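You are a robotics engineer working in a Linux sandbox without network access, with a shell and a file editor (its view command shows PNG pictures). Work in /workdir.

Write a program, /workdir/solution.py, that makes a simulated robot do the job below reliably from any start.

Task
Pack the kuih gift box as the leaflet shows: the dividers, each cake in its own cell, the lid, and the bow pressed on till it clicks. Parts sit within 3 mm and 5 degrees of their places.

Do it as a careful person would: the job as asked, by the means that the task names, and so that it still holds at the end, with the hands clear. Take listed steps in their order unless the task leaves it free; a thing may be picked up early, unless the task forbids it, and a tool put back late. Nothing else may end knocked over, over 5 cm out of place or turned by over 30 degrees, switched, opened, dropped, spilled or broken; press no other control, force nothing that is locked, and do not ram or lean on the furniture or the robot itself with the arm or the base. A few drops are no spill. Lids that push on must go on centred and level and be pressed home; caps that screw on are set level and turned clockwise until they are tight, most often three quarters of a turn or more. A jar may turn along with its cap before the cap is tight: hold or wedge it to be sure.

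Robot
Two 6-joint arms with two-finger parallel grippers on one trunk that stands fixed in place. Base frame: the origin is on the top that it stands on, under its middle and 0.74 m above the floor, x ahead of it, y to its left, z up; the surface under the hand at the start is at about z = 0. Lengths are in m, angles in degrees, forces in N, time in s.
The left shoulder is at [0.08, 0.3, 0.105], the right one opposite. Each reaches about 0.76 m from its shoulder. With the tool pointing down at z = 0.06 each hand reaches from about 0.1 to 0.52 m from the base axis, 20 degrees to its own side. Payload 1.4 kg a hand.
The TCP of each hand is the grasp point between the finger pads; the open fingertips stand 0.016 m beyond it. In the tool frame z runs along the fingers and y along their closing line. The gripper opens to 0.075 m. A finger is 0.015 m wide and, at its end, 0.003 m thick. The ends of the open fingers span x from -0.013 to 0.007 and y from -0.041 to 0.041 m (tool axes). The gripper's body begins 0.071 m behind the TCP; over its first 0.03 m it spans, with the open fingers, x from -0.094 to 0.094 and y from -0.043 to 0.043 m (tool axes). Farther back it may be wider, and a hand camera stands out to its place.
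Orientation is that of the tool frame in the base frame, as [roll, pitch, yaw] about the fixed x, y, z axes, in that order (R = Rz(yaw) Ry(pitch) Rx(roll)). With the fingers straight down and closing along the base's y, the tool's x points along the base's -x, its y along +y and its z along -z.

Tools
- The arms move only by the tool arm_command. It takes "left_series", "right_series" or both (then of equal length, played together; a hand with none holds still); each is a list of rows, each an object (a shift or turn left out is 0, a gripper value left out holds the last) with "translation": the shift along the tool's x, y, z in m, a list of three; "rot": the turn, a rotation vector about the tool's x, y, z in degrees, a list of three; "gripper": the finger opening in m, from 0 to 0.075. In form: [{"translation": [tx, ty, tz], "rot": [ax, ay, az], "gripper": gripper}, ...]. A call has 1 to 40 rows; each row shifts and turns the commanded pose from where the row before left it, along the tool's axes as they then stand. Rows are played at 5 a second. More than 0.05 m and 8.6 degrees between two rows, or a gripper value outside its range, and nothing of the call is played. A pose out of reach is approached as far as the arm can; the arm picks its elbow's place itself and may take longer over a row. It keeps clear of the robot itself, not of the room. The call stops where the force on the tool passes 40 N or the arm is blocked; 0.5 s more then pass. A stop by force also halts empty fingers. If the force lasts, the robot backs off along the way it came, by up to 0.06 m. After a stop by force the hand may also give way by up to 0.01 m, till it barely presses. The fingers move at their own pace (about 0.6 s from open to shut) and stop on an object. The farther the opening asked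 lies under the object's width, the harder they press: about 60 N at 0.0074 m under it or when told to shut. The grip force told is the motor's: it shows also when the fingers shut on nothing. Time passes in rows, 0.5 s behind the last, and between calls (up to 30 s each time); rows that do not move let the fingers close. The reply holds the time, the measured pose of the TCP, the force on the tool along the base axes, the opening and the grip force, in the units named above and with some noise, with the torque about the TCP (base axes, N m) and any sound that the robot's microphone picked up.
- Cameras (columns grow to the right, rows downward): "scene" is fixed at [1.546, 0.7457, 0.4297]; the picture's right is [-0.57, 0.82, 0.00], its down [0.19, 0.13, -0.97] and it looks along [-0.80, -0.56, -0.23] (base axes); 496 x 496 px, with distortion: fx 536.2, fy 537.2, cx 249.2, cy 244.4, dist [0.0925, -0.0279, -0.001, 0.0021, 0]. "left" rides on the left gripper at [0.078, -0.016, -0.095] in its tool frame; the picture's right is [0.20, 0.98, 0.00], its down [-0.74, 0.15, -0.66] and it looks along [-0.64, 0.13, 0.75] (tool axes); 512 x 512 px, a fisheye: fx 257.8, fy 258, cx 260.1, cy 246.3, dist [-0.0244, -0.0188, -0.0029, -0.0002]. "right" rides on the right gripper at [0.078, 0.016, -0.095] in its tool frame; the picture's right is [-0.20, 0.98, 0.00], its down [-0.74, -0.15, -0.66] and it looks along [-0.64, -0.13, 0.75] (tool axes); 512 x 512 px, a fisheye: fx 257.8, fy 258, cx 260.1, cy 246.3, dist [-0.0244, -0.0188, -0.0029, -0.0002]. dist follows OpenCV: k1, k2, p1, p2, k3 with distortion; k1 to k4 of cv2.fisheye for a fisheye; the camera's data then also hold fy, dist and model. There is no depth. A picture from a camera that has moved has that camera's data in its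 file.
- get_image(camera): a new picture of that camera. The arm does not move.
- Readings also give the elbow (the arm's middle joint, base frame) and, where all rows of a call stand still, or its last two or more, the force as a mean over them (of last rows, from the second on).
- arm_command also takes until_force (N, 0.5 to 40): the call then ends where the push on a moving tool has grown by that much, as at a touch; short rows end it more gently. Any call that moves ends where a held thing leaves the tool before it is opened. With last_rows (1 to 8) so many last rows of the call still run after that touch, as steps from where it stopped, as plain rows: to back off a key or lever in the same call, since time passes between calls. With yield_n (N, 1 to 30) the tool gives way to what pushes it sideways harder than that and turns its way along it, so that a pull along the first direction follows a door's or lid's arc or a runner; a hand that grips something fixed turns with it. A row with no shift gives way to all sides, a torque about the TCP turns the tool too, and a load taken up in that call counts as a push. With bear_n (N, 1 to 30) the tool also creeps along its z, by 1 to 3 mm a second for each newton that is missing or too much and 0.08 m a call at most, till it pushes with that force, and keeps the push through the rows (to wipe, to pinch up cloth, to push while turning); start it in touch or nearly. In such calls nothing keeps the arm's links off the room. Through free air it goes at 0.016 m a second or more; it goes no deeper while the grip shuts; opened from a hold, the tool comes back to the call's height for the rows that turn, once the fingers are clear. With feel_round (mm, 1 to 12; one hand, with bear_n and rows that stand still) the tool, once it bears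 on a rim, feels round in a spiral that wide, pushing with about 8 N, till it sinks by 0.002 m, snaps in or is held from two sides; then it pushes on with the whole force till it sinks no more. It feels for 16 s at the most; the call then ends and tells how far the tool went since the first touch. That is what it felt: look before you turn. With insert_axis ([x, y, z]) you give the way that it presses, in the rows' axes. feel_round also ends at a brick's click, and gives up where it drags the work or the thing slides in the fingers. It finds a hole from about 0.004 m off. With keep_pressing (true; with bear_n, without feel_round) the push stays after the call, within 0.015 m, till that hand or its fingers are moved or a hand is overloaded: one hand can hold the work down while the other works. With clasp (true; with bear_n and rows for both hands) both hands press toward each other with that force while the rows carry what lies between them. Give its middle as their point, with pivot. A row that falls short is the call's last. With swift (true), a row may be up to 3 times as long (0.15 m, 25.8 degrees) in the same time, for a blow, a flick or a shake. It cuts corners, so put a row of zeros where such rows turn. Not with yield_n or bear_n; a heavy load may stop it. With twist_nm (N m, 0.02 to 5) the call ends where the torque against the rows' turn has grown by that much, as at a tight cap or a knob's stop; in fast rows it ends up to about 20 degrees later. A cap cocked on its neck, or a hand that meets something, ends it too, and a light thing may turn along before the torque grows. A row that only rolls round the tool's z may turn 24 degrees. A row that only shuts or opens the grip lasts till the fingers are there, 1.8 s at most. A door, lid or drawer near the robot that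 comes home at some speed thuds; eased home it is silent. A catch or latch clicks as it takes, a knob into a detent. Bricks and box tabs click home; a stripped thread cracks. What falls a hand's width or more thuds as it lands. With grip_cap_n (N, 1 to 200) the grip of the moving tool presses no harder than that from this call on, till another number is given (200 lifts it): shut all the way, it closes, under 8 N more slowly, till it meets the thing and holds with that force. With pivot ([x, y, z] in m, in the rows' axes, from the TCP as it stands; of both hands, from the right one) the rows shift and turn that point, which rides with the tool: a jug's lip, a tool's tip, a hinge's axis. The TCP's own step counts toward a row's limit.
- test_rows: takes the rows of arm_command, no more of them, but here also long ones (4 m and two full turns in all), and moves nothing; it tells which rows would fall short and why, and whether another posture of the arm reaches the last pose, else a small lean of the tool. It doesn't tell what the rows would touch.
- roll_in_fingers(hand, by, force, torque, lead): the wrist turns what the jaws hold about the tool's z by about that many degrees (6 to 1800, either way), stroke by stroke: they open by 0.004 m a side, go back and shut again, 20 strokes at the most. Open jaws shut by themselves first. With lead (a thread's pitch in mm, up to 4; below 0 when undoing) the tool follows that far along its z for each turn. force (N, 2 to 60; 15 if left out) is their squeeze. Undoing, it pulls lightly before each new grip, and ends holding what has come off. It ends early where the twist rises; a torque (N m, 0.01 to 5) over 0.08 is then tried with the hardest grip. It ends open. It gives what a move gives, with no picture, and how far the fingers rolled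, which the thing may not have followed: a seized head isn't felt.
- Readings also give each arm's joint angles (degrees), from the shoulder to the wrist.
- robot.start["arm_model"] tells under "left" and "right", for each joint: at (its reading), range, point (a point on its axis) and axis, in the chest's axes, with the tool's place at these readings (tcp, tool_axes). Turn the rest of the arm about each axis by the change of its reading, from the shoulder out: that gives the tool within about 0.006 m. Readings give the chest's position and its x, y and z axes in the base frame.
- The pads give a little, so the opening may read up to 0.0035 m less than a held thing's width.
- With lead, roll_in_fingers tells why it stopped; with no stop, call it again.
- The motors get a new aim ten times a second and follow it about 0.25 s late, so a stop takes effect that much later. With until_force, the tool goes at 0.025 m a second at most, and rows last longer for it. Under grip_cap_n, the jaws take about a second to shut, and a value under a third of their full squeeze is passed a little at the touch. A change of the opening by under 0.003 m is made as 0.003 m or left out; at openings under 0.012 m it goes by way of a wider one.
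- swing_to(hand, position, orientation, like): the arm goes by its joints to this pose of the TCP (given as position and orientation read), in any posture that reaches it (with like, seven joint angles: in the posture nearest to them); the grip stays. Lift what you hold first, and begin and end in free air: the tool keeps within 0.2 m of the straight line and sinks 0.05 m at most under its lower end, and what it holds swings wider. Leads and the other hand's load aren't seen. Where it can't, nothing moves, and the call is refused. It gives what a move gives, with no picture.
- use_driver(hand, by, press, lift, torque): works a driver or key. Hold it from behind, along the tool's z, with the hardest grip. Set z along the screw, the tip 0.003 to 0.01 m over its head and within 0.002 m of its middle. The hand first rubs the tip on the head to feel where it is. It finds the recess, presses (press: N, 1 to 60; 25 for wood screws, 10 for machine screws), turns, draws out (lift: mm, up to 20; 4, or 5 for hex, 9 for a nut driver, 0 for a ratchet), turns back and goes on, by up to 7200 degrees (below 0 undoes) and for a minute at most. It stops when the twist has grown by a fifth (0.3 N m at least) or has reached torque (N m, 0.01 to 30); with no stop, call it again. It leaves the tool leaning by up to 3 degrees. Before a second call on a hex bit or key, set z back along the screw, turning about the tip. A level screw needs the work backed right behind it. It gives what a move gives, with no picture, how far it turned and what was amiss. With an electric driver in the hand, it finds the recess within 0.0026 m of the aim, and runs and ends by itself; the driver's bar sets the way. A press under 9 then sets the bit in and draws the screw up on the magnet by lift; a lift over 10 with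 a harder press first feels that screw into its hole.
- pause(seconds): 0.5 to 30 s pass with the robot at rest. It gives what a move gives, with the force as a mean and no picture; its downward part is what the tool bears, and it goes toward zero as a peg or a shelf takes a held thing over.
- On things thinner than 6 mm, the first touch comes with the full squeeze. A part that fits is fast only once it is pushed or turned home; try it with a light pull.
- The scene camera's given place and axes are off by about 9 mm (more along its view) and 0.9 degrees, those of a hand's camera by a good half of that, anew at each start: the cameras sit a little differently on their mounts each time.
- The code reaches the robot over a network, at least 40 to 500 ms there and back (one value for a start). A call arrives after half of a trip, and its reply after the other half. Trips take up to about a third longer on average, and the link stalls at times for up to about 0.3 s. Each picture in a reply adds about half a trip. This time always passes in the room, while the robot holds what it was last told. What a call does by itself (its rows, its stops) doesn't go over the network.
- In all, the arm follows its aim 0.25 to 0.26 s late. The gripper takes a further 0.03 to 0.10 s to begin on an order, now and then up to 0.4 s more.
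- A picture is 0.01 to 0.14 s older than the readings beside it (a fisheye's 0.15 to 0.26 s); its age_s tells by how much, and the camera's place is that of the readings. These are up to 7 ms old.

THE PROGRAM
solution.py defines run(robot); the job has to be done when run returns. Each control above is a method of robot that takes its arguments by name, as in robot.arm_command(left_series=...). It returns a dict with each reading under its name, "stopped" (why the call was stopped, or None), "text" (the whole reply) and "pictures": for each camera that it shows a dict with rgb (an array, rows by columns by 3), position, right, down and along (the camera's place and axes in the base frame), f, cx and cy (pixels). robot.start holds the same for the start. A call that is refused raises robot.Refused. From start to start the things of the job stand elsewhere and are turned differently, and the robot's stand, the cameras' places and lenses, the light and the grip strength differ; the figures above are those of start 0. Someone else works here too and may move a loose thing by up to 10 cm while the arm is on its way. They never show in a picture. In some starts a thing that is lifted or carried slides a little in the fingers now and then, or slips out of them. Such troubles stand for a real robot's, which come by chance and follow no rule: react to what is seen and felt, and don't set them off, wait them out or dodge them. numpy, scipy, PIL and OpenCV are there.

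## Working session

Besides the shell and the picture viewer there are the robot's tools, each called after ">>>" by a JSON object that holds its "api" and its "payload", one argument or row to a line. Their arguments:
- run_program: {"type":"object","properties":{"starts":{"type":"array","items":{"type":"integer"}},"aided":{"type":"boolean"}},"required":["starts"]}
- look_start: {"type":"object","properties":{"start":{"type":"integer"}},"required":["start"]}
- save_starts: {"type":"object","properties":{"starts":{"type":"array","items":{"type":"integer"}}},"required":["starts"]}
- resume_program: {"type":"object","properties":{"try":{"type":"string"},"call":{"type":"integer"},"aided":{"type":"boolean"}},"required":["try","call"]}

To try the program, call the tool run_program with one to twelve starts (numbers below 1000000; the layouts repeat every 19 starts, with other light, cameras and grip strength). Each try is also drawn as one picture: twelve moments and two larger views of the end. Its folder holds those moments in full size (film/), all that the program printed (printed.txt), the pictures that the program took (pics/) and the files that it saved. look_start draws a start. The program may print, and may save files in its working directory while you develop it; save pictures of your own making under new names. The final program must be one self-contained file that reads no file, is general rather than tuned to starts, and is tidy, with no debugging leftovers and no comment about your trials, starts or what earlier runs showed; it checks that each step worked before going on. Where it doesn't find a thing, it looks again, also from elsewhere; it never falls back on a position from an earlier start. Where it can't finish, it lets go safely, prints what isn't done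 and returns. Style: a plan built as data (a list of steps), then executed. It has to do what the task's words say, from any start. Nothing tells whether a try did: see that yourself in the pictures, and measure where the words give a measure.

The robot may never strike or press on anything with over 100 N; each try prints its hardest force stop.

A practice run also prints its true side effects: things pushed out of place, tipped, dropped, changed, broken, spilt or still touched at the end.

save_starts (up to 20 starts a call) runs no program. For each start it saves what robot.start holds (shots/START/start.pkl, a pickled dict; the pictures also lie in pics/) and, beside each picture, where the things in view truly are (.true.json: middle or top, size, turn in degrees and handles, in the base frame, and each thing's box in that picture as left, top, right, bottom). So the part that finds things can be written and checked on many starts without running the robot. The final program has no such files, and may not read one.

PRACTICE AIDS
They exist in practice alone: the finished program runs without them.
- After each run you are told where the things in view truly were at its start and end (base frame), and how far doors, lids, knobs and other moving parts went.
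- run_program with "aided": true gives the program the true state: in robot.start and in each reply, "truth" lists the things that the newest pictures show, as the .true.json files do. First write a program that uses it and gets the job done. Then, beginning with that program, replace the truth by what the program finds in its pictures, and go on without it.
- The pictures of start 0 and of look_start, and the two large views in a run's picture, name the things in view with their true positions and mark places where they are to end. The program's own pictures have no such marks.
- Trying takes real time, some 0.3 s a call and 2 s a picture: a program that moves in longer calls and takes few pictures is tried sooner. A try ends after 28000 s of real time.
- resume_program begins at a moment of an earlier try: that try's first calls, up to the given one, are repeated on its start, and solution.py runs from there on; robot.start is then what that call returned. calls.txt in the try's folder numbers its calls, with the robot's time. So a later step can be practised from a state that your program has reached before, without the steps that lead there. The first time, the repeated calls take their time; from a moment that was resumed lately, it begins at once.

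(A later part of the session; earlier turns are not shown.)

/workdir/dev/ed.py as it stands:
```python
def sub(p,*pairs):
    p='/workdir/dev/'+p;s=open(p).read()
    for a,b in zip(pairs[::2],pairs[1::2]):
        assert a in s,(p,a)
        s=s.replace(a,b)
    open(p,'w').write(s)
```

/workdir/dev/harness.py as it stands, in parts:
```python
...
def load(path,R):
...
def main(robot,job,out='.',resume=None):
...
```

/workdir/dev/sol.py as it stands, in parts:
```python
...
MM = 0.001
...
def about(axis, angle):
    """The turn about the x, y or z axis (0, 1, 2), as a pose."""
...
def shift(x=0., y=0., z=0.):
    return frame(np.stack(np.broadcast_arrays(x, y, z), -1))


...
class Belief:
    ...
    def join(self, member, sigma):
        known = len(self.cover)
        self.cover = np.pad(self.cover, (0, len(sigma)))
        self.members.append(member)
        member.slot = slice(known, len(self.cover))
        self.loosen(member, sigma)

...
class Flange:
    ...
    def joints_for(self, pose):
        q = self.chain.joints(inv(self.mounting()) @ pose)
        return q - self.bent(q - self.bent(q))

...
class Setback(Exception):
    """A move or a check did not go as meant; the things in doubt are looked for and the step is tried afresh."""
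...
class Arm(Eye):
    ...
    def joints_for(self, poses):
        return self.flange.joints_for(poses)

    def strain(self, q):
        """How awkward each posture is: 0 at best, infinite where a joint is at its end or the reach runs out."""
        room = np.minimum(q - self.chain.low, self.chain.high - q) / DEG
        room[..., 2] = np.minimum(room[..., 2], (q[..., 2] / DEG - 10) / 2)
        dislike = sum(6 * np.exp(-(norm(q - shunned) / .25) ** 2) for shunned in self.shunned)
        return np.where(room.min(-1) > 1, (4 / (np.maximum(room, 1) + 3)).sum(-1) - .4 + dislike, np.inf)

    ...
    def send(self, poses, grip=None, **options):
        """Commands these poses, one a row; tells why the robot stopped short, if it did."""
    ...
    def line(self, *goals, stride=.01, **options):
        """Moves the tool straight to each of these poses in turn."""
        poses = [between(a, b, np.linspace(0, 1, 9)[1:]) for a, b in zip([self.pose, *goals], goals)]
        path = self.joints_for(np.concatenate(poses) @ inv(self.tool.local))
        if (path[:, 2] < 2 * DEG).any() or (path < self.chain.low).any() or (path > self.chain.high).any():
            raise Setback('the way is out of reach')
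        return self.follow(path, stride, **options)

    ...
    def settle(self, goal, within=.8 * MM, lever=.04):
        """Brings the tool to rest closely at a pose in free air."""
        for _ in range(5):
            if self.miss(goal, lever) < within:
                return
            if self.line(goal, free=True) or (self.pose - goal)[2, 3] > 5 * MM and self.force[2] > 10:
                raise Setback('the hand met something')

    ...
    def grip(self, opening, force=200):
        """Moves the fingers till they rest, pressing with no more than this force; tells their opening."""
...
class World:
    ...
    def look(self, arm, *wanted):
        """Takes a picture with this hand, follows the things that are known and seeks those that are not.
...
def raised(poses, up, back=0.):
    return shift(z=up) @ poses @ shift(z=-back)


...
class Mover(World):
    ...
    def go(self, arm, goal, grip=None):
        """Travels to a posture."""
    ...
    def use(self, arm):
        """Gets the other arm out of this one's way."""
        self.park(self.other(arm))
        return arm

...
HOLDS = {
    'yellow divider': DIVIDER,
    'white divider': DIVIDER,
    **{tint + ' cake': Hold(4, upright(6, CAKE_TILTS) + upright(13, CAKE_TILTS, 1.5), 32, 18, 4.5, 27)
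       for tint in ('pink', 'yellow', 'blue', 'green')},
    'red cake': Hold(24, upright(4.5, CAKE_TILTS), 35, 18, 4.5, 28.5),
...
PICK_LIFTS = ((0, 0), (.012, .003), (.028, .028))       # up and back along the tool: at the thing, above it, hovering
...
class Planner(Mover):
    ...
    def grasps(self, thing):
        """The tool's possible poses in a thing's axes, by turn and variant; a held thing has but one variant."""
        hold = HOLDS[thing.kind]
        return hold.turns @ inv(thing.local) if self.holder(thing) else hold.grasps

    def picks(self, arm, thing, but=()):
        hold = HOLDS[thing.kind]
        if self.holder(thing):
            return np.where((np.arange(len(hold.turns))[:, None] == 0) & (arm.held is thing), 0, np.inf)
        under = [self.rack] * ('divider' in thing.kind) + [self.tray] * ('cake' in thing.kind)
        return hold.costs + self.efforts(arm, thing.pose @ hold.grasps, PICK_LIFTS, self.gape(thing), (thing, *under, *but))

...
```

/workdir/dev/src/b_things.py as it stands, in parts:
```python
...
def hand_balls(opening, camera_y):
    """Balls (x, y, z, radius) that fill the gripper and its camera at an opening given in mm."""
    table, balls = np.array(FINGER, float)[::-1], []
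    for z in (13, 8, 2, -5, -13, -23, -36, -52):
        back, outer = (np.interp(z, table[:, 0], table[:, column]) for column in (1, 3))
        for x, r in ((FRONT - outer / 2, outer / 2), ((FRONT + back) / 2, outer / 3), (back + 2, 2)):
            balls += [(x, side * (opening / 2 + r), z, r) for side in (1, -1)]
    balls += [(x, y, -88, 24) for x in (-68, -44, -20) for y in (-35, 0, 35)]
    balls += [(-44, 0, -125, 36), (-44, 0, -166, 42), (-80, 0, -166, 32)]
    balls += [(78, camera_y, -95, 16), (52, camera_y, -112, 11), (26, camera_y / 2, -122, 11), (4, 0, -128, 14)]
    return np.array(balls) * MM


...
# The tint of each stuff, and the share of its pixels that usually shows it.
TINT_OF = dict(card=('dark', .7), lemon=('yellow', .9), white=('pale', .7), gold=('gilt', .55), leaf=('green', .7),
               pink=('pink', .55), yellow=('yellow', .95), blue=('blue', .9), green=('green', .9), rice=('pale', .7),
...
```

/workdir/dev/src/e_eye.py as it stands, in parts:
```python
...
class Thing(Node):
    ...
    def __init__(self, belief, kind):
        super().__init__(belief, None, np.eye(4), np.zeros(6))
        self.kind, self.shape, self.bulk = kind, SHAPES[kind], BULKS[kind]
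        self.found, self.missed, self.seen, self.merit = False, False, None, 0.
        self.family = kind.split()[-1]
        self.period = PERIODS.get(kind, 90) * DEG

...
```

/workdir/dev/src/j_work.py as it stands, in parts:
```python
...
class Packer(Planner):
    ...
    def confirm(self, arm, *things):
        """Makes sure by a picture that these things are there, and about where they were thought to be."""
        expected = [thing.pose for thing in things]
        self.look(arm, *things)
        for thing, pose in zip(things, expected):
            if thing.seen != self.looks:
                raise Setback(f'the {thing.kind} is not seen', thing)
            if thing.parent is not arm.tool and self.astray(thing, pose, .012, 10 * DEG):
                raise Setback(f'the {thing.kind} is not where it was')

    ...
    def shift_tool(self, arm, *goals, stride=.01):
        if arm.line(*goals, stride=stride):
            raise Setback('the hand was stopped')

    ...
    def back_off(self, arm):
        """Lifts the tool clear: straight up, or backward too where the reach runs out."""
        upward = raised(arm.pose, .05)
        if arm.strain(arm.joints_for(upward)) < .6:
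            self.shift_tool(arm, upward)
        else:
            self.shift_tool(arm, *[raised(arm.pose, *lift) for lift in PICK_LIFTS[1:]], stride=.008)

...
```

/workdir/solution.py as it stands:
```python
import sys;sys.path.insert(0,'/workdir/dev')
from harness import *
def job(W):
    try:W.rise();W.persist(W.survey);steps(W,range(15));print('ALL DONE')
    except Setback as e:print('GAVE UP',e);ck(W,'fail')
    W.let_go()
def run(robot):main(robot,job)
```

View /workdir/dev/v.png

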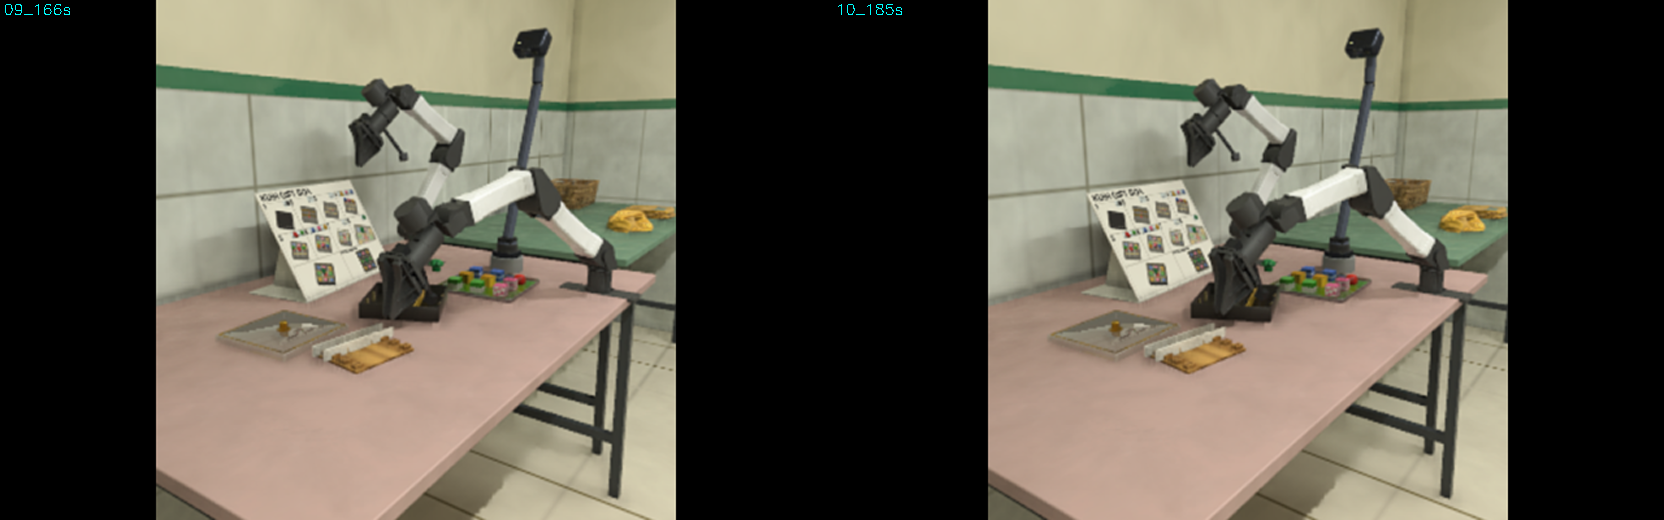

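```bash
cd /workdir/dev && python3 - <<'E'
from ed import sub
sub('src/b_things.py',"balls += [(78, camera_y, -95, 16), (52,","balls += [(78, camera_y, -95, 16), (88, camera_y, -107, 16), (52,",
 "white=('pale', .7), gold","white=('pale', .55), gold")
sub('src/j_work.py',"            if thing.seen != self.looks:\n                raise Setback(f'the {thing.kind} is not seen', thing)",
 "            if thing.missed or thing.seen < self.looks - 1:\n                raise Setback(f'the {thing.kind} is not seen', thing)")
sub('src/e_eye.py',"False, False, None, 0.","False, False, -2, 0.")
E
cat > xg.py <<'E'
import sys;sys.path.insert(0,'/workdir/dev')
from harness import *
VAR=[(1.5,1.5),(2,2.2),(2.5,1.5)]
def job(W):
    cakes=[t for t in W.things if t.family=='cake']
    for t in W.things:t.seen=t.seen or -2
    for i,thing in enumerate(cakes):
      try:
        hold=HOLDS[thing.kind];c=[(W.picks(a,thing),a) for a in W.arms];p,arm=min(c,key=lambda x:x[0].min());grasp=hold.grasps[np.unravel_index(p.argmin(),p.shape)]
        cap,sq=VAR[i%3];out=[];sq+=1.3*('red' in thing.kind)
        def note(r):out.append('%.1f/%.1f%s'%(arm.opening*1e3,arm.squeeze,'!' if r else ''))
        for rnd in range(2):
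          W.go(W.use(arm), arm.joints_for(raised(thing.pose @ grasp, *PICK_LIFTS[-1])), grip=hold.width + hold.spare)
          W.look(arm, thing)
          W.shift_tool(arm, raised(thing.pose @ grasp, *PICK_LIFTS[1]))
          arm.settle(thing.pose @ grasp, MM * (1 + arm.strain(arm.q)))
          p=arm.pose
          for rep in range(6):
            arm.send(arm.aim[None],grip=hold.width+(6+rep/2)*MM,grip_cap_n=200)
            note(arm.send(arm.aim[None].repeat(5,0),grip=hold.width-sq*MM,grip_cap_n=cap))
            if rep%3==2:
                up=raised(p,.05)
                r=arm.line(up) or arm.line(shift(.08,0,.04)@up@about(2,.4),up,stride=.025)
                note(r);r=arm.line(raised(p,.004),p,stride=.008)
                if r:out.append('!!');arm.line(p)
            out.append('|')
          arm.grip(hold.width+hold.spare)
          W.back_off(arm)
        print(cap,sq,thing.kind[:3],' '.join(out).replace(' | ','|'))
      except Setback as e:print(thing.kind,e)
def run(robot):main(robot,job,resume='028_start0/ck_0.pkl')
E
python3 build.py xg.py; python3 - <<'E'
import json,glob,collections
s=collections.defaultdict(set)
for f in glob.glob('/workdir/shots/*/pics/*.true.json')[:60]:
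    d=json.load(open(f))
    for t in (d if isinstance(d,list) else d.get('things',d)):
        if isinstance(t,dict) and 'kuih' in str(t.get('name')):s[t['name']].add(tuple(t.get('size',())))
print({k:list(v)[:4] for k,v in list(s.items())[:3]})
E
```

```text
{}
```

>>> {"api": "resume_program", "payload": {
  "try": "028_start0",
  "call": 22,
  "aided": true
}}

```text
start 0: the program ran to its end; ended at 747 s after 412 calls; force stops 0; side effects: kuih piece1 broken; kuih piece3 broken; kuih piece4 broken; picture: runs/037_start0/film.png
truly, at the start (base frame, m): gift box middle [0.498, -0.01, 0.019], turned 57.0 degrees; yellow divider middle [0.761, 0.117, 0.017], turned 171.0 degrees; yellow divider middle [0.756, 0.085, 0.017], turned 171.0 degrees; white divider middle [0.751, 0.054, 0.017], turned 171.0 degrees; white divider middle [0.747, 0.022, 0.017], turned 171.0 degrees; yellow tapioca cake middle [0.202, 0.043, 0.018], turned 179.0 degrees; pink layer cake middle [0.263, 0.113, 0.018], turned -174.0 degrees; blue rice cake middle [0.136, 0.038, 0.018], turned -178.0 degrees; green rice cake middle [0.268, 0.048, 0.018], turned -171.0 degrees; red bean cake middle [0.131, 0.104, 0.017], turned -175.0 degrees; green rice cake middle [0.272, -0.018, 0.018], turned -179.0 degrees; blue rice cake middle [0.141, -0.028, 0.018], turned -172.0 degrees; pink layer cake middle [0.197, 0.109, 0.018], turned -176.0 degrees; yellow tapioca cake middle [0.207, -0.023, 0.018], turned -180.0 degrees; clear lid middle [0.78, -0.131, 0.016], turned -177.0 degrees; ribbon bow middle [0.137, -0.168, 0.018], turned -165.0 degrees
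truly, at the end (base frame, m): gift box middle [0.498, -0.01, 0.019], turned 57.0 degrees; yellow divider middle [0.761, 0.117, 0.017], turned 171.0 degrees; yellow divider middle [0.756, 0.085, 0.017], turned 171.0 degrees; white divider middle [0.751, 0.054, 0.017], turned 171.0 degrees; white divider middle [0.747, 0.022, 0.017], turned 171.0 degrees; yellow tapioca cake middle [0.203, 0.044, 0.018], turned 179.0 degrees; pink layer cake middle [0.266, 0.105, 0.017], turned -162.0 degrees; blue rice cake middle [0.137, 0.039, 0.018], turned -177.0 degrees; green rice cake middle [0.265, 0.049, 0.017], turned -171.0 degrees; red bean cake middle [0.13, 0.106, 0.017], turned 176.0 degrees; green rice cake middle [0.272, -0.02, 0.018], turned -180.0 degrees; blue rice cake middle [0.139, -0.024, 0.018], turned -172.0 degrees; pink layer cake middle [0.198, 0.109, 0.018], turned -176.0 degrees; yellow tapioca cake middle [0.207, -0.023, 0.018], turned -180.0 degrees; clear lid middle [0.78, -0.131, 0.016], turned -177.0 degrees; ribbon bow middle [0.137, -0.168, 0.018], turned -165.0 degrees
1.5 2.8 red 32.0/0.8!|42.2/0.1!|32.3/0.7! 32.3/0.7|32.3/1.3!|29.8/2.9!|25.3/4.4! 32.0/0.0|31.0/0.0|31.0/0.1|32.0/0.1 32.0/0.0|32.0/0.0|33.3/0.1|30.4/0.3 30.4/0.8 |
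2 2.2 pin 28.8/1.7!|30.1/1.2|29.4/2.3 29.4/0.9|29.8/1.2|30.1/2.9|30.7/3.1 29.4/0.0!|28.8/1.4|29.4/2.3|29.1/2.7! 29.1/1.8|30.4/2.4|31.0/2.8|31.4/2.9 30.1/0.0! |
2.5 1.5 yel 28.5/2.3!|29.1/1.1|29.4/1.3 29.4/1.2|29.4/1.3|29.8/1.1|30.7/0.6 31.0/2.3|28.8/2.3|30.4/0.5!|29.8/2.1 29.8/1.2|31.0/0.3|30.1/0.8|30.1/0.9 30.4/1.7 |
1.5 1.5 blu 29.8/2.2|29.4/3.0|29.4/2.2 29.4/0.8|31.4/2.7|30.7/2.8|32.0/2.3 32.0/2.6|28.5/1.5!|28.8/1.5|29.1/1.8 29.1/2.1|29.4/1.6|30.7/1.0|28.8/1.5! 29.1/1.3 |
2 2.2 gre 30.1/0.3!|28.8/1.2|29.1/1.9 29.1/1.6|29.4/1.3|29.8/1.6!|28.2/2.8 28.2/2.7|28.8/2.0!|29.1/1.7|29.4/1.6 29.4/1.3|29.4/0.8|29.8/1.0|28.2/2.4 28.2/2.4 |
2.5 1.5 pin 30.4/0.6!|29.8/2.9|29.1/1.5 29.1/1.8|29.8/2.5|30.1/1.8|30.7/2.7 30.7/1.5!|31.0/2.7|31.4/2.2|29.8/2.2 29.4/1.7|30.1/2.0|30.4/1.2|28.8/1.9 28.8/1.7 |
1.5 1.5 yel 31.0/1.4|29.4/1.2|29.4/2.4 29.4/1.2|30.1/3.0|30.4/3.1|31.0/3.1 30.7/1.9!|31.0/0.8|30.4/0.9!|29.4/1.0 29.4/0.9|29.8/0.7|30.1/1.0|30.1/0.9 30.4/2.0 |
blue cake the way is out of reach
2.5 1.5 gre 30.4/1.6!|28.8/1.4|30.1/1.3 30.1/2.6|29.8/3.0|31.4/3.1|31.7/3.4 30.4/0.2! !!|31.4/0.0|31.4/0.0|30.4/0.0 30.4/0.0|31.7/5.6|29.8/0.0|30.7/0.0 30.7/0.0 |
real 686s cpu 13s looks 26 calls 434
```

```bash
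cd /workdir/runs && for r in 029_start2 030_start2 031_start0 032_start0 033_start0; do echo "== $r"; grep -n "send\|grip(" $r/solution.py | cut -c1-190; cut -c1-260 $r/printed.txt | head -10; done
```

```text
== 029_start2
18:                r=arm.send(arm.aim[None],grip=c[0]*MM,grip_cap_n=c[1]) if c else arm.send(arm.aim[None])
21:            arm.grip(.046)
fast30.5 yellow cake
   29.3/3.3 29.0/2.1 29.0/1.8 29.0/2.1 29.0/1.8
   29.1/2.5 29.3/3.8 29.3/2.8 29.3/3.4 29.1/2.6
   30.4/2.4 30.4/1.1 30.3/0.8 30.3/0.9 30.3/0.8
   30.4/1.1 30.4/1.3 30.4/1.5 30.6/1.6 30.6/1.6
   30.7/1.1 30.7/1.1 30.7/1.7 30.7/0.8 30.7/1.2
cap30.5 pink cake
   31.0/2.2 31.0/0.0 31.0/0.2 31.0/0.1 25.8/2.9 25.8/2.1
   29.8/0.1 29.8/0.0 29.8/0.1 29.8/0.1 26.1/2.3 26.1/2.5
   30.1/0.1 30.1/0.1 30.1/0.0 30.1/0.1 26.4/1.5 26.4/2.3
== 030_start2
16:            note(arm.send(arm.aim[None].repeat(3,0),grip=0,grip_cap_n=cap))
17:            note(arm.send(arm.aim[None].repeat(3,0),grip_cap_n=2.5))
20:            arm.grip(hold.width+hold.spare)
4 yel 25.0/7.3 22.5/7.0 22.3/6.7 | 23.6/3.5 23.6/3.2 23.6/3.8 | 23.6/3.7 23.6/3.7 23.6/3.9 | 22.1/7.0 20.8/6.4 20.7/6.1 | 22.5/2.8 22.5/2.6 22.5/2.4 | 20.3/7.4 20.3/7.2 20.4/6.1 |
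5 pin 27.4/3.8 27.4/4.1 27.4/3.9 | 27.0/4.7 27.0/4.5 27.0/4.9 | 26.7/5.7 26.7/5.7 26.7/5.2 | 25.6/7.6 25.6/7.3 25.6/7.2 | 26.4/5.0 26.4/5.5 26.4/6.0 | 26.7/4.9 26.7/4.5 26.7/5.1 |
3 blu 28.3/2.5 28.3/2.8 28.3/3.2 | 31.8/2.1 31.8/2.0 28.1/3.0 | 28.8/2.4 28.6/2.6 28.6/2.3 | 28.5/2.9 28.5/2.2 28.3/2.6 | 29.1/2.1 29.1/2.1 29.1/2.2 | 28.8/2.5 28.8/2.4 28.8/2.8 |
4 red 29.0/4.9 29.0/5.6 29.0/5.0 | 29.0/4.9 29.0/5.4 29.0/4.7 | 28.3/4.6 28.5/5.3 28.5/5.1 | 29.4/3.7 29.4/4.5 29.4/4.5 | 28.6/5.2 28.6/5.1 28.6/4.8 | 28.6/7.7 28.3/6.0 28.3/6.2 |
5 gre 27.0/4.9 27.0/5.0 27.0/5.0 | 26.0/7.5 21.5/6.7 20.6/6.6 | 19.9/9.1 20.3/7.5 20.3/7.2 | 19.9/7.8 20.3/7.6 20.3/6.6 | 19.9/8.1 19.9/6.9 19.9/7.0 | 19.6/8.0 19.8/6.5 19.9/7.6 |
3 gre 29.5/3.2 29.5/2.9 29.3/2.4 | 29.0/2.1 29.0/2.4 29.0/2.1 | 26.0/7.3 23.8/6.8 23.8/7.4 | 26.6/2.1 26.6/1.7 26.6/1.5 | 26.1/2.6 26.1/2.2 26.1/2.2 | 25.8/2.8 25.8/2.6 25.8/3.0 |
4 blu 28.3/3.1 28.3/2.7 28.3/2.3 | 27.8/3.3 23.7/8.3 24.3/6.3 | 26.1/3.1 26.1/2.6 26.1/2.6 | 26.0/3.0 26.0/2.7 26.0/3.1 | 25.8/3.1 25.8/3.0 25.8/4.0 | 26.6/2.5 26.4/2.4 26.4/2.2 |
5 pin 27.1/4.3 27.1/4.8 27.1/4.8 | 26.8/4.9 26.8/4.8 26.8/5.3 | 26.6/5.9 26.6/5.6 26.6/5.6 | 25.6/8.1 21.5/12.2 20.6/0.5 | 22.6/3.9 22.6/3.7 22.6/3.9 | 22.8/3.9 22.8/3.8 22.8/4.0 |
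3.5 yel 28.5/2.9 28.5/2.2 28.5/2.5 | 25.8/7.8 22.3/3.5 21.9/6.6 | 23.8/3.0 23.8/3.5 23.8/2.6 | 22.1/6.2 22.2/5.7 22.2/6.8 | 22.3/5.9 22.3/5.0 22.3/5.8 | 21.5/8.1 21.5/6.4 21.6/6.8 |
real 506s cpu 12s looks 59 calls 418
== 031_start0
20:            arm.send((arm.aim@shift(.0006*(-1)**rep))[None],grip=shut*MM,grip_cap_n=cap);r=arm.reply;out=[]
27:            arm.grip(hold.width+hold.spare)
t call last):
  File "/workdir/dev/harness.py", line 64, in main
    try:job(W)
        ~~~^^^
  File "solution.py", line 11, in job
    W.go(W.use(arm), arm.joints_for(raised(thing.pose @ grasp, *PICK_LIFTS[-1])), grip=hold.width + hold.spare)
    ~~~~^^^^^^^^^^^^^^^^^^^^^^^^^^^^^^^^^^^^^^^^^^^^^^^^^^^^^^^^^^^^^^^^^^^^^^^^^^^^^^^^^^^^^^^^^^^^^^^^^^^^^^^
  File "/workdir/dev/sol.py", line 1325, in go
    raise Setback('the arm was stopped on its way')
sol.Setback: the arm was stopped on its way
== 032_start0
20:            arm.send((arm.aim@shift(.0006*(-1)**rep))[None],grip=shut*MM,grip_cap_n=cap);r=arm.reply;out=[]
27:            arm.grip(hold.width+hold.spare)
['stopped', 'text', 'every row is in reach', 'pictures'] False
Traceback (most recent call last):
  File "/workdir/dev/harness.py", line 65, in main
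    try:job(W)
        ~~~^^^
  File "solution.py", line 23, in job
    out.append('%.1f:%.1f/%.1f'%(r['time']-t1,r[s+'_width']*1e3,r[s+'_grip_force']))
                                 ~^^^^^^^^
KeyError: 'time'

== 033_start0
18:            arm.send((arm.aim@shift(.002*(-1)**rep))[None],grip=shut*MM,grip_cap_n=cap);t1=arm.reply['time'];print(shut,cap,'%.1f'%(t1-t0),arm.opening,arm.squeeze,arm.reply['stopped'] is 
20:            arm.send(arm.aim[None]);print('%.1f'%(arm.reply['time']-t1),arm.opening,arm.squeeze)
23:            arm.grip(hold.width+hold.spare)
27 4.5 0.9 0.0397 0.1 True 4.4 0.0253 6.7
27 4.5 0.8 0.0403 0.0 True 4.4 0.0269 3.9
0 4 1.3 0.0339 0.0 True 4.5 0.0256 5.9
28 3 1.3 0.0346 0.1 True 4.3 0.0285 2.8
27.5 200 1.1 0.0262 4.3 False 2.4 0.0262 4.8
real 148s cpu 5s looks 15 calls 61
```

```bash
cd /workdir/runs && grep -o "stopped in row.*" 037_start0/log.txt | sed 's/[0-9.-]\+/N/g' | sort | uniq -c | cut -c1-400; python3 - <<'E'
import pickle
s,l=pickle.load(open('/workdir/runs/037_start0/rec.pkl','rb'))
n=0
for i,(name,kw,r) in enumerate(l):
    if r.get('stopped') and n<3:n+=1;print(i,[x for x in r['text'].split('\n') if not x.startswith(('left_','right_','chest'))])
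E
```

```text
     14 stopped in row N (left hand): the held thing left the tool; the commanded pose is now the measured one stopped in row N (left hand): the held thing left the tool; the commanded pose is now the measured one
      1 stopped in row N (left hand): the held thing left the tool; the commanded pose is now the measured one stopped in row N (left hand): the held thing left the tool; the commanded pose is now the measured one miss [  N  N N] N
      1 stopped in row N (left hand): the held thing left the tool; the commanded pose is now the measured one stopped in row N (left hand): the held thing left the tool; the commanded pose is now the measured one miss [ N   N N ] N
      1 stopped in row N (left hand): the held thing left the tool; the commanded pose is now the measured one stopped in row N (left hand): the held thing left the tool; the commanded pose is now the measured one miss [ N  N  N] N
      1 stopped in row N (left hand): the held thing left the tool; the commanded pose is now the measured one stopped in row N (left hand): the held thing left the tool; the commanded pose is now the measured one miss [ N  N N] N
      1 stopped in row N (left hand): the held thing left the tool; the commanded pose is now the measured one stopped in row N (left hand): the held thing left the tool; the commanded pose is now the measured one miss [N  N N] N
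      1 stopped in row N (left hand): the held thing left the tool; the commanded pose is now the measured one stopped in row N (left hand): the held thing left the tool; the commanded pose is now the measured one miss [N N N] N
      5 stopped in row N (right hand): the held thing left the tool; the commanded pose is now the measured one stopped in row N (right hand): the held thing left the tool; the commanded pose is now the measured one
8 ['time: 51.6', "left joints allow a turn about the tool's z of: [150.0, -110.0]", 'stopped in row 4 (left hand): the held thing left the tool; the commanded pose is now the measured one']
10 ['time: 54.4', "left joints allow a turn about the tool's z of: [140.0, -110.0]", 'stopped in row 5 (left hand): the held thing left the tool; the commanded pose is now the measured one']
12 ['time: 57.2', "left joints allow a turn about the tool's z of: [150.0, -110.0]", 'stopped in row 4 (left hand): the held thing left the tool; the commanded pose is now the measured one']
```

```bash
cd /workdir/runs && python3 - <<'E'
import pickle
s,l=pickle.load(open('/workdir/runs/037_start0/rec.pkl','rb'))
def show(a,b):
  t0=None
  for i,(name,kw,r) in list(enumerate(l))[a:b]:
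    if name!='arm_command':continue
    side='left' if 'left_series' in kw else 'right';rows=kw[side+'_series']
    print(i,'%.1f'%(r['time']-(t0 or r['time'])),len(rows),'mv' if max(abs(x) for row in rows for x in row['translation'])>1e-5 else '  ','%.1f'%(rows[0].get('gripper',0)*1e3),kw.get('grip_cap_n',''),'-> %.1f/%.1f'%(r[side+'_width']*1e3,r[side+'_grip_force']),(r['stopped'] or '')[:16]);t0=r['time']
show(5,32);print();show(len(l)-52,len(l)-20)
E
```

```text
5 0.0 3 mv 0.0  -> 52.8/0.0 
6 1.2 3 mv 0.0  -> 52.8/0.2 
7 1.0 1    41.0 200 -> 40.6/0.1 
8 1.4 5    32.2 1.5 -> 32.0/0.8 stopped in row 4
9 1.0 1    41.5 200 -> 41.9/0.1 
10 1.8 5    32.2 1.5 -> 42.2/0.1 stopped in row 5
11 1.3 1    42.0 200 -> 41.9/0.0 
12 1.5 5    32.2 1.5 -> 32.3/0.7 stopped in row 4
13 2.3 8 mv 0.0  -> 32.3/1.5 
14 2.6 10 mv 0.0  -> 32.3/0.7 
15 2.3 9 mv 0.0  -> 32.3/0.8 
16 0.8 1    42.5 200 -> 42.2/0.0 
17 1.8 5    32.2 1.5 -> 32.3/1.3 stopped in row 5
18 1.0 1    43.0 200 -> 43.2/0.0 
19 1.7 5    32.2 1.5 -> 29.8/2.9 stopped in row 4
20 0.9 1    43.5 200 -> 43.8/0.1 
21 1.7 5    32.2 1.5 -> 25.3/4.4 stopped in row 4
22 2.2 8 mv 0.0  -> 32.0/0.2 
23 2.6 10 mv 0.0  -> 32.0/0.0 
24 2.3 9 mv 0.0  -> 32.0/0.0 
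25 1.2 2    53.0 200 -> 53.1/0.0 
26 2.2 8 mv 0.0  -> 53.1/0.0 
27 1.2 3 mv 53.0  -> 53.1/0.0 
29 2.6 7 mv 0.0  -> 53.1/0.1 
30 1.4 4 mv 0.0  -> 53.1/0.0 
31 1.0 1    41.0 200 -> 41.0/0.1 

361 0.0 7 mv 0.0  -> 49.9/0.1 
362 1.4 4 mv 0.0  -> 49.9/0.0 
363 1.2 3 mv 0.0  -> 49.9/0.1 
364 1.0 1    38.0 200 -> 38.1/0.1 
365 1.9 5    30.5 2.5 -> 30.4/1.6 stopped in row 5
366 0.8 1    38.5 200 -> 38.4/0.0 
367 1.8 5    30.5 2.5 -> 28.8/1.4 
368 1.0 1    39.0 200 -> 38.7/0.1 
369 1.7 5    30.5 2.5 -> 30.1/1.3 
370 2.2 8 mv 0.0  -> 30.1/1.5 
371 2.6 10 mv 0.0  -> 30.1/2.6 
372 2.4 9 mv 0.0  -> 30.1/2.0 
373 0.9 1    39.5 200 -> 39.4/0.0 
374 2.0 5    30.5 2.5 -> 29.8/3.0 
375 1.0 1    40.0 200 -> 39.7/0.0 
376 1.8 5    30.5 2.5 -> 31.4/3.1 
377 0.9 1    40.5 200 -> 40.3/0.2 
378 2.0 5    30.5 2.5 -> 31.7/3.4 
379 2.2 8 mv 0.0  -> 31.7/3.3 
380 3.7 10 mv 0.0  -> 30.4/0.2 stopped in row 1
381 1.1 9 mv 0.0  -> 30.4/0.0 stopped in row 1
382 2.2 8 mv 0.0  -> 30.4/0.2 
383 1.1 2    50.0 200 -> 50.2/0.1 
384 2.2 8 mv 0.0  -> 50.2/0.1 
385 1.2 3 mv 50.0  -> 50.2/0.1 
387 3.1 7 mv 0.0  -> 50.2/0.1 
388 1.4 4 mv 0.0  -> 50.2/0.2 
389 1.2 3 mv 0.0  -> 50.2/0.1 
390 1.1 3 mv 0.0  -> 50.2/0.0 
391 1.2 3 mv 0.0  -> 50.2/0.1 
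```

```bash
cd /workdir/runs && for r in 034_start0 035_start0 036_start0; do echo "== $r"; sed -n '13,24p' $r/solution.py | cut -c1-170; cut -c1-250 $r/printed.txt | head -10; done
```

```text
== 034_start0
        arm.settle(thing.pose @ grasp, MM * (1 + arm.strain(arm.q)))
        out=[];p=arm.pose
        def note(r):out.append('%.1f/%.1f%s'%(arm.opening*1e3,arm.squeeze,'!' if r else ''))
        for rep in range(7):
            if i%2:arm.send(arm.aim[None],grip=hold.width+4*MM,grip_cap_n=200)
            note(arm.send(arm.aim[None].repeat(3,0),grip=hold.width-(3+.8*('red' in thing.kind))*MM,grip_cap_n=200))
            note(arm.line(raised(p,.02),p))
            out.append('|')
            arm.grip(hold.width+hold.spare)
        print(i%2,thing.kind[:3],*out)
        W.back_off(arm)
      except Setback as e:print(thing.kind,e)
0 red 31.0/1.1! 31.0/1.5 | 31.4/1.3! 31.4/1.0 | 31.4/1.0! 31.4/0.8 | 31.4/1.2 31.4/1.0 | 29.4/2.4! 29.4/2.0 | 29.4/1.9! 29.4/2.7 | 30.1/1.6! 30.4/2.0 |
1 pin 28.5/0.1 28.5/0.1 | 28.5/0.1 28.5/0.1 | 28.5/0.1 28.5/0.2 | 28.5/0.0 28.5/0.1 | 28.5/0.0 28.5/0.0 | 28.5/0.1 28.5/0.2 | 28.5/0.1 28.5/0.0 |
0 yel 29.4/1.0 29.1/1.4 | 27.5/2.8! 27.5/2.6 | 28.8/1.8! 28.8/1.4 | 29.1/1.3! 29.1/1.6 | 29.4/2.3 29.4/1.1 | 27.8/2.3 27.8/2.6 | 29.1/1.2! 29.1/1.8 |
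1 blu 28.8/1.7 28.8/1.7 | 29.1/1.4 29.1/2.1 | 29.4/0.0 29.4/0.0 | 29.4/0.0 29.4/0.0 | 29.4/0.1 29.4/0.0 | 29.4/0.1 29.4/0.0 | 29.4/0.0 29.4/0.1 |
0 gre 30.4/1.6 28.8/2.3! | 29.1/1.6 29.1/1.9 | 29.1/1.7 29.1/1.9 | 27.2/3.2 27.2/3.6 | 27.5/3.6 27.5/2.9 | 28.2/2.4 28.2/2.4 | 29.4/1.4 29.4/1.6 |
1 pin 27.5/3.1 27.5/2.6 | 28.8/2.1 28.8/2.0 | 29.4/2.2 29.1/1.6! | 29.4/1.5 29.1/1.8 | 29.4/1.3 29.4/3.1 | 27.5/3.5 27.5/3.5 | 27.2/3.7 27.2/3.2 |
0 yel 27.5/3.8 27.5/3.1 | 27.5/3.2! 27.5/3.1 | 27.8/3.0 27.8/3.1 | 29.1/1.5! 29.4/3.5 | 28.2/1.9! 28.2/2.5 | 29.4/1.3 29.4/1.6 | 27.2/3.2! 27.5/3.5 |
1 blu 27.5/2.5! 27.8/2.9 | 29.1/2.2! 28.8/1.5 | 29.1/1.8 29.4/2.0 | 27.2/3.4! 27.2/3.3 | 27.2/3.0 27.2/3.4 | 27.8/3.1 27.8/2.8 | 29.1/1.8! 29.1/2.2 |
0 gre 29.1/1.5 29.1/1.5 | 28.5/0.0 28.5/0.0 | 28.5/0.0 28.5/0.0 | 28.5/0.1 28.5/0.0 | 28.5/0.0 28.5/0.1 | 28.5/0.1 28.5/0.1 | 28.5/0.0 28.5/0.0 |
real 371s cpu 12s looks 27 calls 312
== 035_start0
        hold=HOLDS[thing.kind];c=[(W.picks(a,thing),a) for a in W.arms];p,arm=min(c,key=lambda x:x[0].min());grasp=hold.grasps[np.unravel_index(p.argmin(),p.shape)]
        W.go(W.use(arm), arm.joints_for(raised(thing.pose @ grasp, *PICK_LIFTS[-1])), grip=hold.width + hold.spare)
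        W.look(arm, thing)
        W.go(W.use(arm), arm.joints_for(raised(thing.pose @ grasp, *PICK_LIFTS[-1])), grip=hold.width + hold.spare)
        W.shift_tool(arm, raised(thing.pose @ grasp, *PICK_LIFTS[1]))
        W.look(arm, thing)
        arm.settle(thing.pose @ grasp, MM * (1 + arm.strain(arm.q)))
        out=[];p=arm.pose
        def note(r):out.append('%.1f/%.1f%s'%(arm.opening*1e3,arm.squeeze,'!' if r else ''))
        for rep in range(8):
            arm.send(arm.aim[None],grip=hold.width+6*MM,grip_cap_n=200)
            note(arm.send(arm.aim[None].repeat(4,0),grip=hold.width-(1.2+.8*('red' in thing.kind))*MM,grip_cap_n=1.5))
3 [26.6 26.6 26.9 26.9 26.9 26.9 26.9 26.9 26.9 26.9 26.9 26.9 26.9 26.9 26.9 26.9 26.9 26.9 26.9 26.9 27.8 27.8 27.8 27.8 27.8]
200 [27.8 27.8 27.8 27.8 27.8 27.8]
0 red 33.6/0.1 28.5/3.2 | 32.6/0.7 30.4/1.9 | 32.3/1.2 30.4/0.0! | 31.4/0.1 30.7/0.2 | 31.7/0.1 30.7/0.1 | 30.7/0.0 30.7/0.0 | 31.7/0.0 30.7/0.1 | 31.7/0.0 28.2/1.3 |
1 pin 31.7/2.9 27.2/3.9! | 31.4/1.7 27.2/3.7! | 31.4/2.0 27.2/4.0! | 31.7/2.8 27.2/3.4! | 31.4/2.7 27.2/3.4! | 31.7/2.5 27.2/3.7! | 29.4/2.9 27.5/3.1! | 29.1/2.6 28.2/2.4 |
0 yel 31.4/1.3 31.4/2.4 | 32.0/2.4 32.0/2.9 | 31.4/2.5 31.4/3.3 | 32.0/2.6 32.0/2.8 | 31.4/2.9 31.4/2.4 | 31.7/3.2 31.7/2.6 | 31.4/3.4 31.4/3.1 | 31.7/2.4 31.7/3.2 |
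1 blu 31.0/1.0 27.8/2.4! | 30.7/0.8 27.5/2.8 | 28.8/1.8! 27.5/3.7 | 28.8/1.6! 27.2/3.2 | 29.4/2.0 27.2/2.9 | 31.4/1.1 26.9/3.2! | 31.0/0.7 27.5/3.2! | 29.1/2.1 27.8/0.1 |
0 gre 30.7/0.7 27.5/3.1 | 29.1/1.1 28.5/2.3 | 29.1/1.4 28.2/3.6! | 31.4/1.1 27.5/0.0! | 31.4/0.0 28.5/0.1 | 31.4/0.0 27.5/0.2 | 31.4/0.1 27.5/0.1 | 31.4/0.0 27.5/0.1 |
1 pin 31.0/1.2 27.5/2.6! | 29.8/1.0 27.2/2.9 | 29.1/2.0 27.5/3.2 | 29.1/1.6 26.6/4.3 | 31.0/1.4 27.5/3.2 | 30.7/1.0! 27.2/3.5 | 28.8/1.8! 28.2/2.0 | 31.4/0.6 26.9/3.8! |
0 yel 31.4/2.8 31.4/2.9 | 31.4/0.7 27.8/2.4! | 31.0/1.4 27.5/3.0! | 30.7/0.0! 27.5/3.2! | 29.8/1.7 26.2/4.7! | 30.7/0.0! 27.2/3.8! | 31.4/2.0 27.5/2.8! | 30.7/0.7 27.2/3.3! |
1 blu 29.1/1.9 26.6/4.6 | 31.0/0.8 27.5/3.4! | 28.8/1.6 27.5/0.0 | 28.8/0.0 28.8/0.1 | 31.7/0.0 27.5/0.1 | 30.7/0.1 27.5/0.0 | 30.7/0.1 27.5/0.1 | 28.5/0.1 27.2/0.1 |
== 036_start0
        arm.settle(thing.pose @ grasp, MM * (1 + arm.strain(arm.q)))
        out=[];p=arm.pose
        def note(r):out.append('%.1f/%.1f%s'%(arm.opening*1e3,arm.squeeze,'!' if r else ''))
        for rep in range(9):
            arm.send(arm.aim[None],grip=hold.width+(6+rep/3)*MM,grip_cap_n=200)
            note(arm.send(arm.aim[None].repeat(5,0),grip=hold.width-(2.8+1.4*('red' in thing.kind))*MM,grip_cap_n=7.8))
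            if rep%3==0:note(arm.line(raised(p,.02),p))
            out.append('|')
        arm.grip(hold.width+hold.spare)
        print(i%2,thing.kind[:3],*out)
        W.back_off(arm)
      except Setback as e:print(thing.kind,e)
0 red 29.4/2.4! 29.4/1.5 | 29.4/2.6 | 29.4/2.3! | 30.4/1.8 30.4/1.6 | 30.4/1.9 | 30.4/1.6 | 30.7/1.7! 30.7/1.7 | 31.0/1.1 | 29.8/1.7! |
1 pin 28.5/2.4 28.8/3.5 | 28.8/1.7 | 27.5/3.0 | 27.5/3.3 27.5/3.2 | 29.4/1.0 | 27.5/2.5 | 28.5/1.8 28.5/2.2 | 28.5/1.9 | 28.5/1.8 |
0 yel 29.4/2.7 29.4/2.1! | 29.4/0.0 | 28.5/0.1 | 28.5/0.1 28.5/0.2 | 29.4/0.1 | 29.4/0.1 | 29.4/0.0 29.4/0.1 | 30.7/0.1 | 30.7/0.1 |
1 blu 29.1/2.4 29.1/1.9 | 29.4/2.7 | 29.1/1.8 | 29.4/2.4 29.4/1.3 | 29.4/0.0 | 29.4/0.0 | 30.4/0.0 30.4/0.0 | 28.5/0.0 | 30.7/0.0 |
0 gre 28.5/2.7 28.5/2.0 | 29.1/1.2! | 29.4/2.2! | 28.5/1.8 28.5/2.8 | 28.5/2.2 | 27.5/4.3 | 29.1/1.8 29.1/1.1 | 27.8/3.1 | 28.5/1.6 |
1 pin 28.5/2.0 28.5/1.7 | 29.1/1.7! | 29.4/1.1 | 29.4/1.4 29.8/3.5 | 28.5/2.1 | 29.4/0.1 | 27.5/2.6 27.5/3.2 | 28.5/1.9 | 29.4/2.1 |
0 yel 28.8/2.0 28.8/2.3 | 28.5/1.9 | 27.5/3.2 | 28.5/1.8 28.5/2.3 | 28.5/2.3 | 29.8/0.9 | 28.2/2.7 28.2/2.9 | 28.5/1.8 | 28.5/2.8 |
1 blu 29.1/1.8 29.1/1.8 | 28.8/1.6 | 29.1/1.7 | 29.4/1.2 29.4/1.8 | 29.8/3.8 | 28.2/2.4 | 27.8/2.6 27.8/2.6 | 28.5/1.9 | 28.5/1.7 |
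0 gre 29.1/1.6! 29.1/1.6 | 28.8/1.8 | 29.4/2.9 | 29.4/0.0 29.8/3.2 | 29.8/1.9 | 27.8/3.4 | 27.5/3.3 27.5/3.4 | 29.1/2.3 | 28.5/1.2 |
real 351s cpu 12s looks 27 calls 294
```

```bash
cd /workdir/runs && python3 - <<'E'
import pickle
s,l=pickle.load(open('/workdir/runs/037_start0/rec.pkl','rb'))
print(l[7][2].keys())
last={}
for i,(name,kw,r) in enumerate(l):
    for t in r.get('truth') or []:
        if 'cake' in str(t):
            if not last:print(t)
            k=(t['name'],round(t['middle'][0]/.03),round(t['middle'][1]/.03)) if 'middle' in t else t['name']
            v=str(t.get('size'))
            if last.get(k)!=v:print(i,k,v,t.get('middle'))
            last[k]=v
E
ls 037_start0 037_start0/pics | tr '\n' ' ' | cut -c1-900
```

```text
dict_keys(['stopped', 'text', 'time', 'left_position', 'left_orientation', 'left_ft_force', 'left_mean force', 'left_torque', 'left_width', 'left_grip_force', 'left_joint angles', 'left_elbow', 'right_position', 'right_orientation', 'right_ft_force', 'right_mean force', 'right_torque', 'right_width', 'right_grip_force', 'right_joint angles', 'right_elbow', "left joints allow a turn about the tool's z of", 'chest position', 'chest axes', 'truth', 'pictures'])
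{'name': 'yellow tapioca cake', 'centre': [0.202, 0.043, 0.018], 'size': [0.032, 0.032, 0.028], 'yaw': 179.0, 'tilt': 0, 'foot_top_z': [0.004, 0.032]}
0 yellow tapioca cake [0.032, 0.032, 0.028] None
0 pink layer cake [0.032, 0.032, 0.028] None
0 blue rice cake [0.032, 0.032, 0.028] None
0 green rice cake [0.032, 0.032, 0.028] None
0 red bean cake [0.035, 0.035, 0.026] None
037_start0: L010.jpg L011.jpg L012.jpg L013.jpg L014.jpg L015.jpg L016.jpg L017.jpg L018.jpg L019.jpg L020.jpg L021.jpg L022.jpg L023.jpg L024.jpg L025.jpg L026.jpg calls.txt ck_end.pkl film film.png log.txt pics printed.txt rec.pkl solution.py  037_start0/pics: 033_left.json 033_left.png 066_left.json 066_left.png 096_left.json 096_left.png 126_left.json 126_left.png 154_right.json 154_right.png 181_right.json 181_right.png 209_left.json 209_left.png 238_left.json 238_left.png 265_right.json 265_right.png 292_right.json 292_right.png 319_left.json 319_left.png 345_left.json 345_left.png 371_left.json 371_left.png 395_left.json 395_left.png 422_left.json 422_left.png 434_left.json 434_left.png 461_left.json 461_left.png 
```

```bash
cd /workdir/runs && python3 - <<'E'
import pickle,numpy as np
s,l=pickle.load(open('/workdir/runs/037_start0/rec.pkl','rb'))
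def show(a,b,name,xy):
  t0=None
  for i,(nm,kw,r) in list(enumerate(l))[a:b]:
    ts=[t for t in r.get('truth') or [] if name in t['name'] and np.hypot(*np.subtract(t['centre'][:2],xy))<.04]
    t=ts[0] if ts else {}
    tt=' '.join(str(v) for k,v in t.items() if k!='name')
    if nm!='arm_command':print(i,nm,tt);continue
    side='left' if 'left_series' in kw else 'right';rows=kw[side+'_series']
    print(i,len(rows),'%.1f'%(rows[0].get('gripper',0)*1e3),'-> %.1f/%.1f'%(r[side+'_width']*1e3,r[side+'_grip_force']),(r['stopped'] or '')[:16],r[side+'_position'][2],r.get('heard',''),tt)
show(376,397,'green',(.268,.048))
show(68,84,'pink',(.263,.113))
E
```

```text
376 5 30.5 -> 31.4/3.1  0.0247  [0.268, 0.048, 0.018] [0.032, 0.032, 0.028] -171.0 0 [0.004, 0.032]
377 1 40.5 -> 40.3/0.2  0.0247  [0.268, 0.048, 0.018] [0.032, 0.032, 0.028] -171.0 0 [0.004, 0.032]
378 5 30.5 -> 31.7/3.4  0.0247  [0.268, 0.048, 0.018] [0.032, 0.032, 0.028] -171.0 0 [0.004, 0.032]
379 8 0.0 -> 31.7/3.3  0.0729  [0.268, 0.048, 0.066] [0.032, 0.032, 0.028] -171.0 0 [0.052, 0.08]
380 10 0.0 -> 30.4/0.2 stopped in row 1 0.0752  [0.268, 0.049, 0.018] [0.032, 0.032, 0.028] -171.0 0 [0.004, 0.032]
381 9 0.0 -> 30.4/0.0 stopped in row 1 0.0744  [0.268, 0.049, 0.018] [0.032, 0.032, 0.028] -171.0 0 [0.004, 0.032]
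382 8 0.0 -> 30.4/0.2  0.0253  [0.267, 0.049, 0.018] [0.032, 0.032, 0.028] -171.0 0 [0.004, 0.032]
383 2 50.0 -> 50.2/0.1  0.0242  [0.267, 0.049, 0.018] [0.032, 0.032, 0.028] -171.0 0 [0.004, 0.032]
384 8 0.0 -> 50.2/0.1  0.0723  [0.267, 0.049, 0.018] [0.032, 0.032, 0.028] -171.0 0 [0.004, 0.032]
385 3 50.0 -> 50.2/0.1  0.0818  [0.267, 0.049, 0.018] [0.032, 0.032, 0.028] -171.0 0 [0.004, 0.032]
386 get_image [0.267, 0.049, 0.018] [0.032, 0.032, 0.028] -171.0 0 [0.004, 0.032]
387 7 0.0 -> 50.2/0.1  0.04  [0.267, 0.049, 0.018] [0.032, 0.032, 0.028] -171.0 0 [0.004, 0.032]
388 4 0.0 -> 50.2/0.2  0.0249  [0.267, 0.049, 0.018] [0.032, 0.032, 0.028] -171.0 0 [0.004, 0.032]
389 3 0.0 -> 50.2/0.1  0.0244  [0.267, 0.049, 0.018] [0.032, 0.032, 0.028] -171.0 0 [0.004, 0.032]
390 3 0.0 -> 50.2/0.0  0.0256  [0.267, 0.049, 0.018] [0.032, 0.032, 0.028] -171.0 0 [0.004, 0.032]
391 3 0.0 -> 50.2/0.1  0.0254  [0.267, 0.049, 0.018] [0.032, 0.032, 0.028] -171.0 0 [0.004, 0.032]
392 1 38.0 -> 38.4/0.1  0.0253  [0.267, 0.049, 0.018] [0.032, 0.032, 0.028] -171.0 0 [0.004, 0.032]
393 5 30.5 -> 31.4/0.0  0.0253  [0.266, 0.049, 0.018] [0.032, 0.032, 0.028] -172.0 0 [0.004, 0.032]
394 1 38.5 -> 38.4/0.1  0.0254  [0.266, 0.049, 0.018] [0.032, 0.032, 0.028] -172.0 0 [0.004, 0.032]
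395 5 30.5 -> 31.4/0.0  0.0254  [0.266, 0.049, 0.018] [0.032, 0.032, 0.028] -172.0 0 [0.004, 0.032]
396 1 39.0 -> 39.4/0.1  0.0257  [0.266, 0.049, 0.018] [0.032, 0.032, 0.028] -172.0 0 [0.004, 0.032]
68 1 40.0 -> 39.7/0.0  0.0217  [0.262, 0.113, 0.018] [0.032, 0.032, 0.028] -174.0 0 [0.004, 0.032]
69 5 29.8 -> 30.1/2.9  0.0218  [0.262, 0.113, 0.018] [0.032, 0.032, 0.028] -174.0 0 [0.004, 0.032]
70 1 40.5 -> 40.0/0.1  0.0218  [0.262, 0.113, 0.018] [0.032, 0.032, 0.028] -174.0 0 [0.004, 0.032]
71 5 29.8 -> 30.7/3.1  0.0218  [0.262, 0.113, 0.018] [0.032, 0.032, 0.028] -174.0 0 [0.004, 0.032]
72 8 0.0 -> 29.4/0.0 stopped in row 6 0.0575  [0.263, 0.113, 0.018] [0.032, 0.032, 0.028] -175.0 0 [0.004, 0.032]
73 7 0.0 -> 29.4/0.2  0.0387  [0.263, 0.113, 0.014] [0.032, 0.032, 0.028] -175.0 0 [0.0, 0.028]
74 2 50.0 -> 50.6/0.1  0.0298  [0.271, 0.112, 0.016] [0.032, 0.032, 0.028] -176.0 0 [0.002, 0.03]
75 8 0.0 -> 50.6/0.1  0.0794  [0.271, 0.112, 0.017] [0.032, 0.032, 0.028] -176.0 0 [0.003, 0.031]
76 3 50.0 -> 50.6/0.0  0.0813  [0.271, 0.112, 0.017] [0.032, 0.032, 0.028] -176.0 0 [0.003, 0.031]
77 get_image [0.271, 0.112, 0.017] [0.032, 0.032, 0.028] -176.0 0 [0.003, 0.031]
78 7 0.0 -> 50.6/0.2  0.0393  [0.271, 0.112, 0.017] [0.032, 0.032, 0.028] -176.0 0 [0.003, 0.031]
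79 4 0.0 -> 50.6/0.0  0.0253  [0.271, 0.112, 0.017] [0.032, 0.032, 0.028] -176.0 0 [0.003, 0.031]
80 1 38.0 -> 38.4/0.1  0.0251  [0.271, 0.112, 0.017] [0.032, 0.032, 0.028] -176.0 0 [0.003, 0.031]
81 5 29.8 -> 28.8/1.4  0.0232  [0.271, 0.112, 0.017] [0.032, 0.032, 0.028] -173.0 0 [0.003, 0.031]
82 1 38.5 -> 38.1/0.1  0.0232  [0.271, 0.112, 0.017] [0.032, 0.032, 0.028] -173.0 0 [0.003, 0.031]
83 5 29.8 -> 29.4/2.3  0.0232  [0.271, 0.112, 0.017] [0.032, 0.032, 0.028] -173.0 0 [0.003, 0.031]
```

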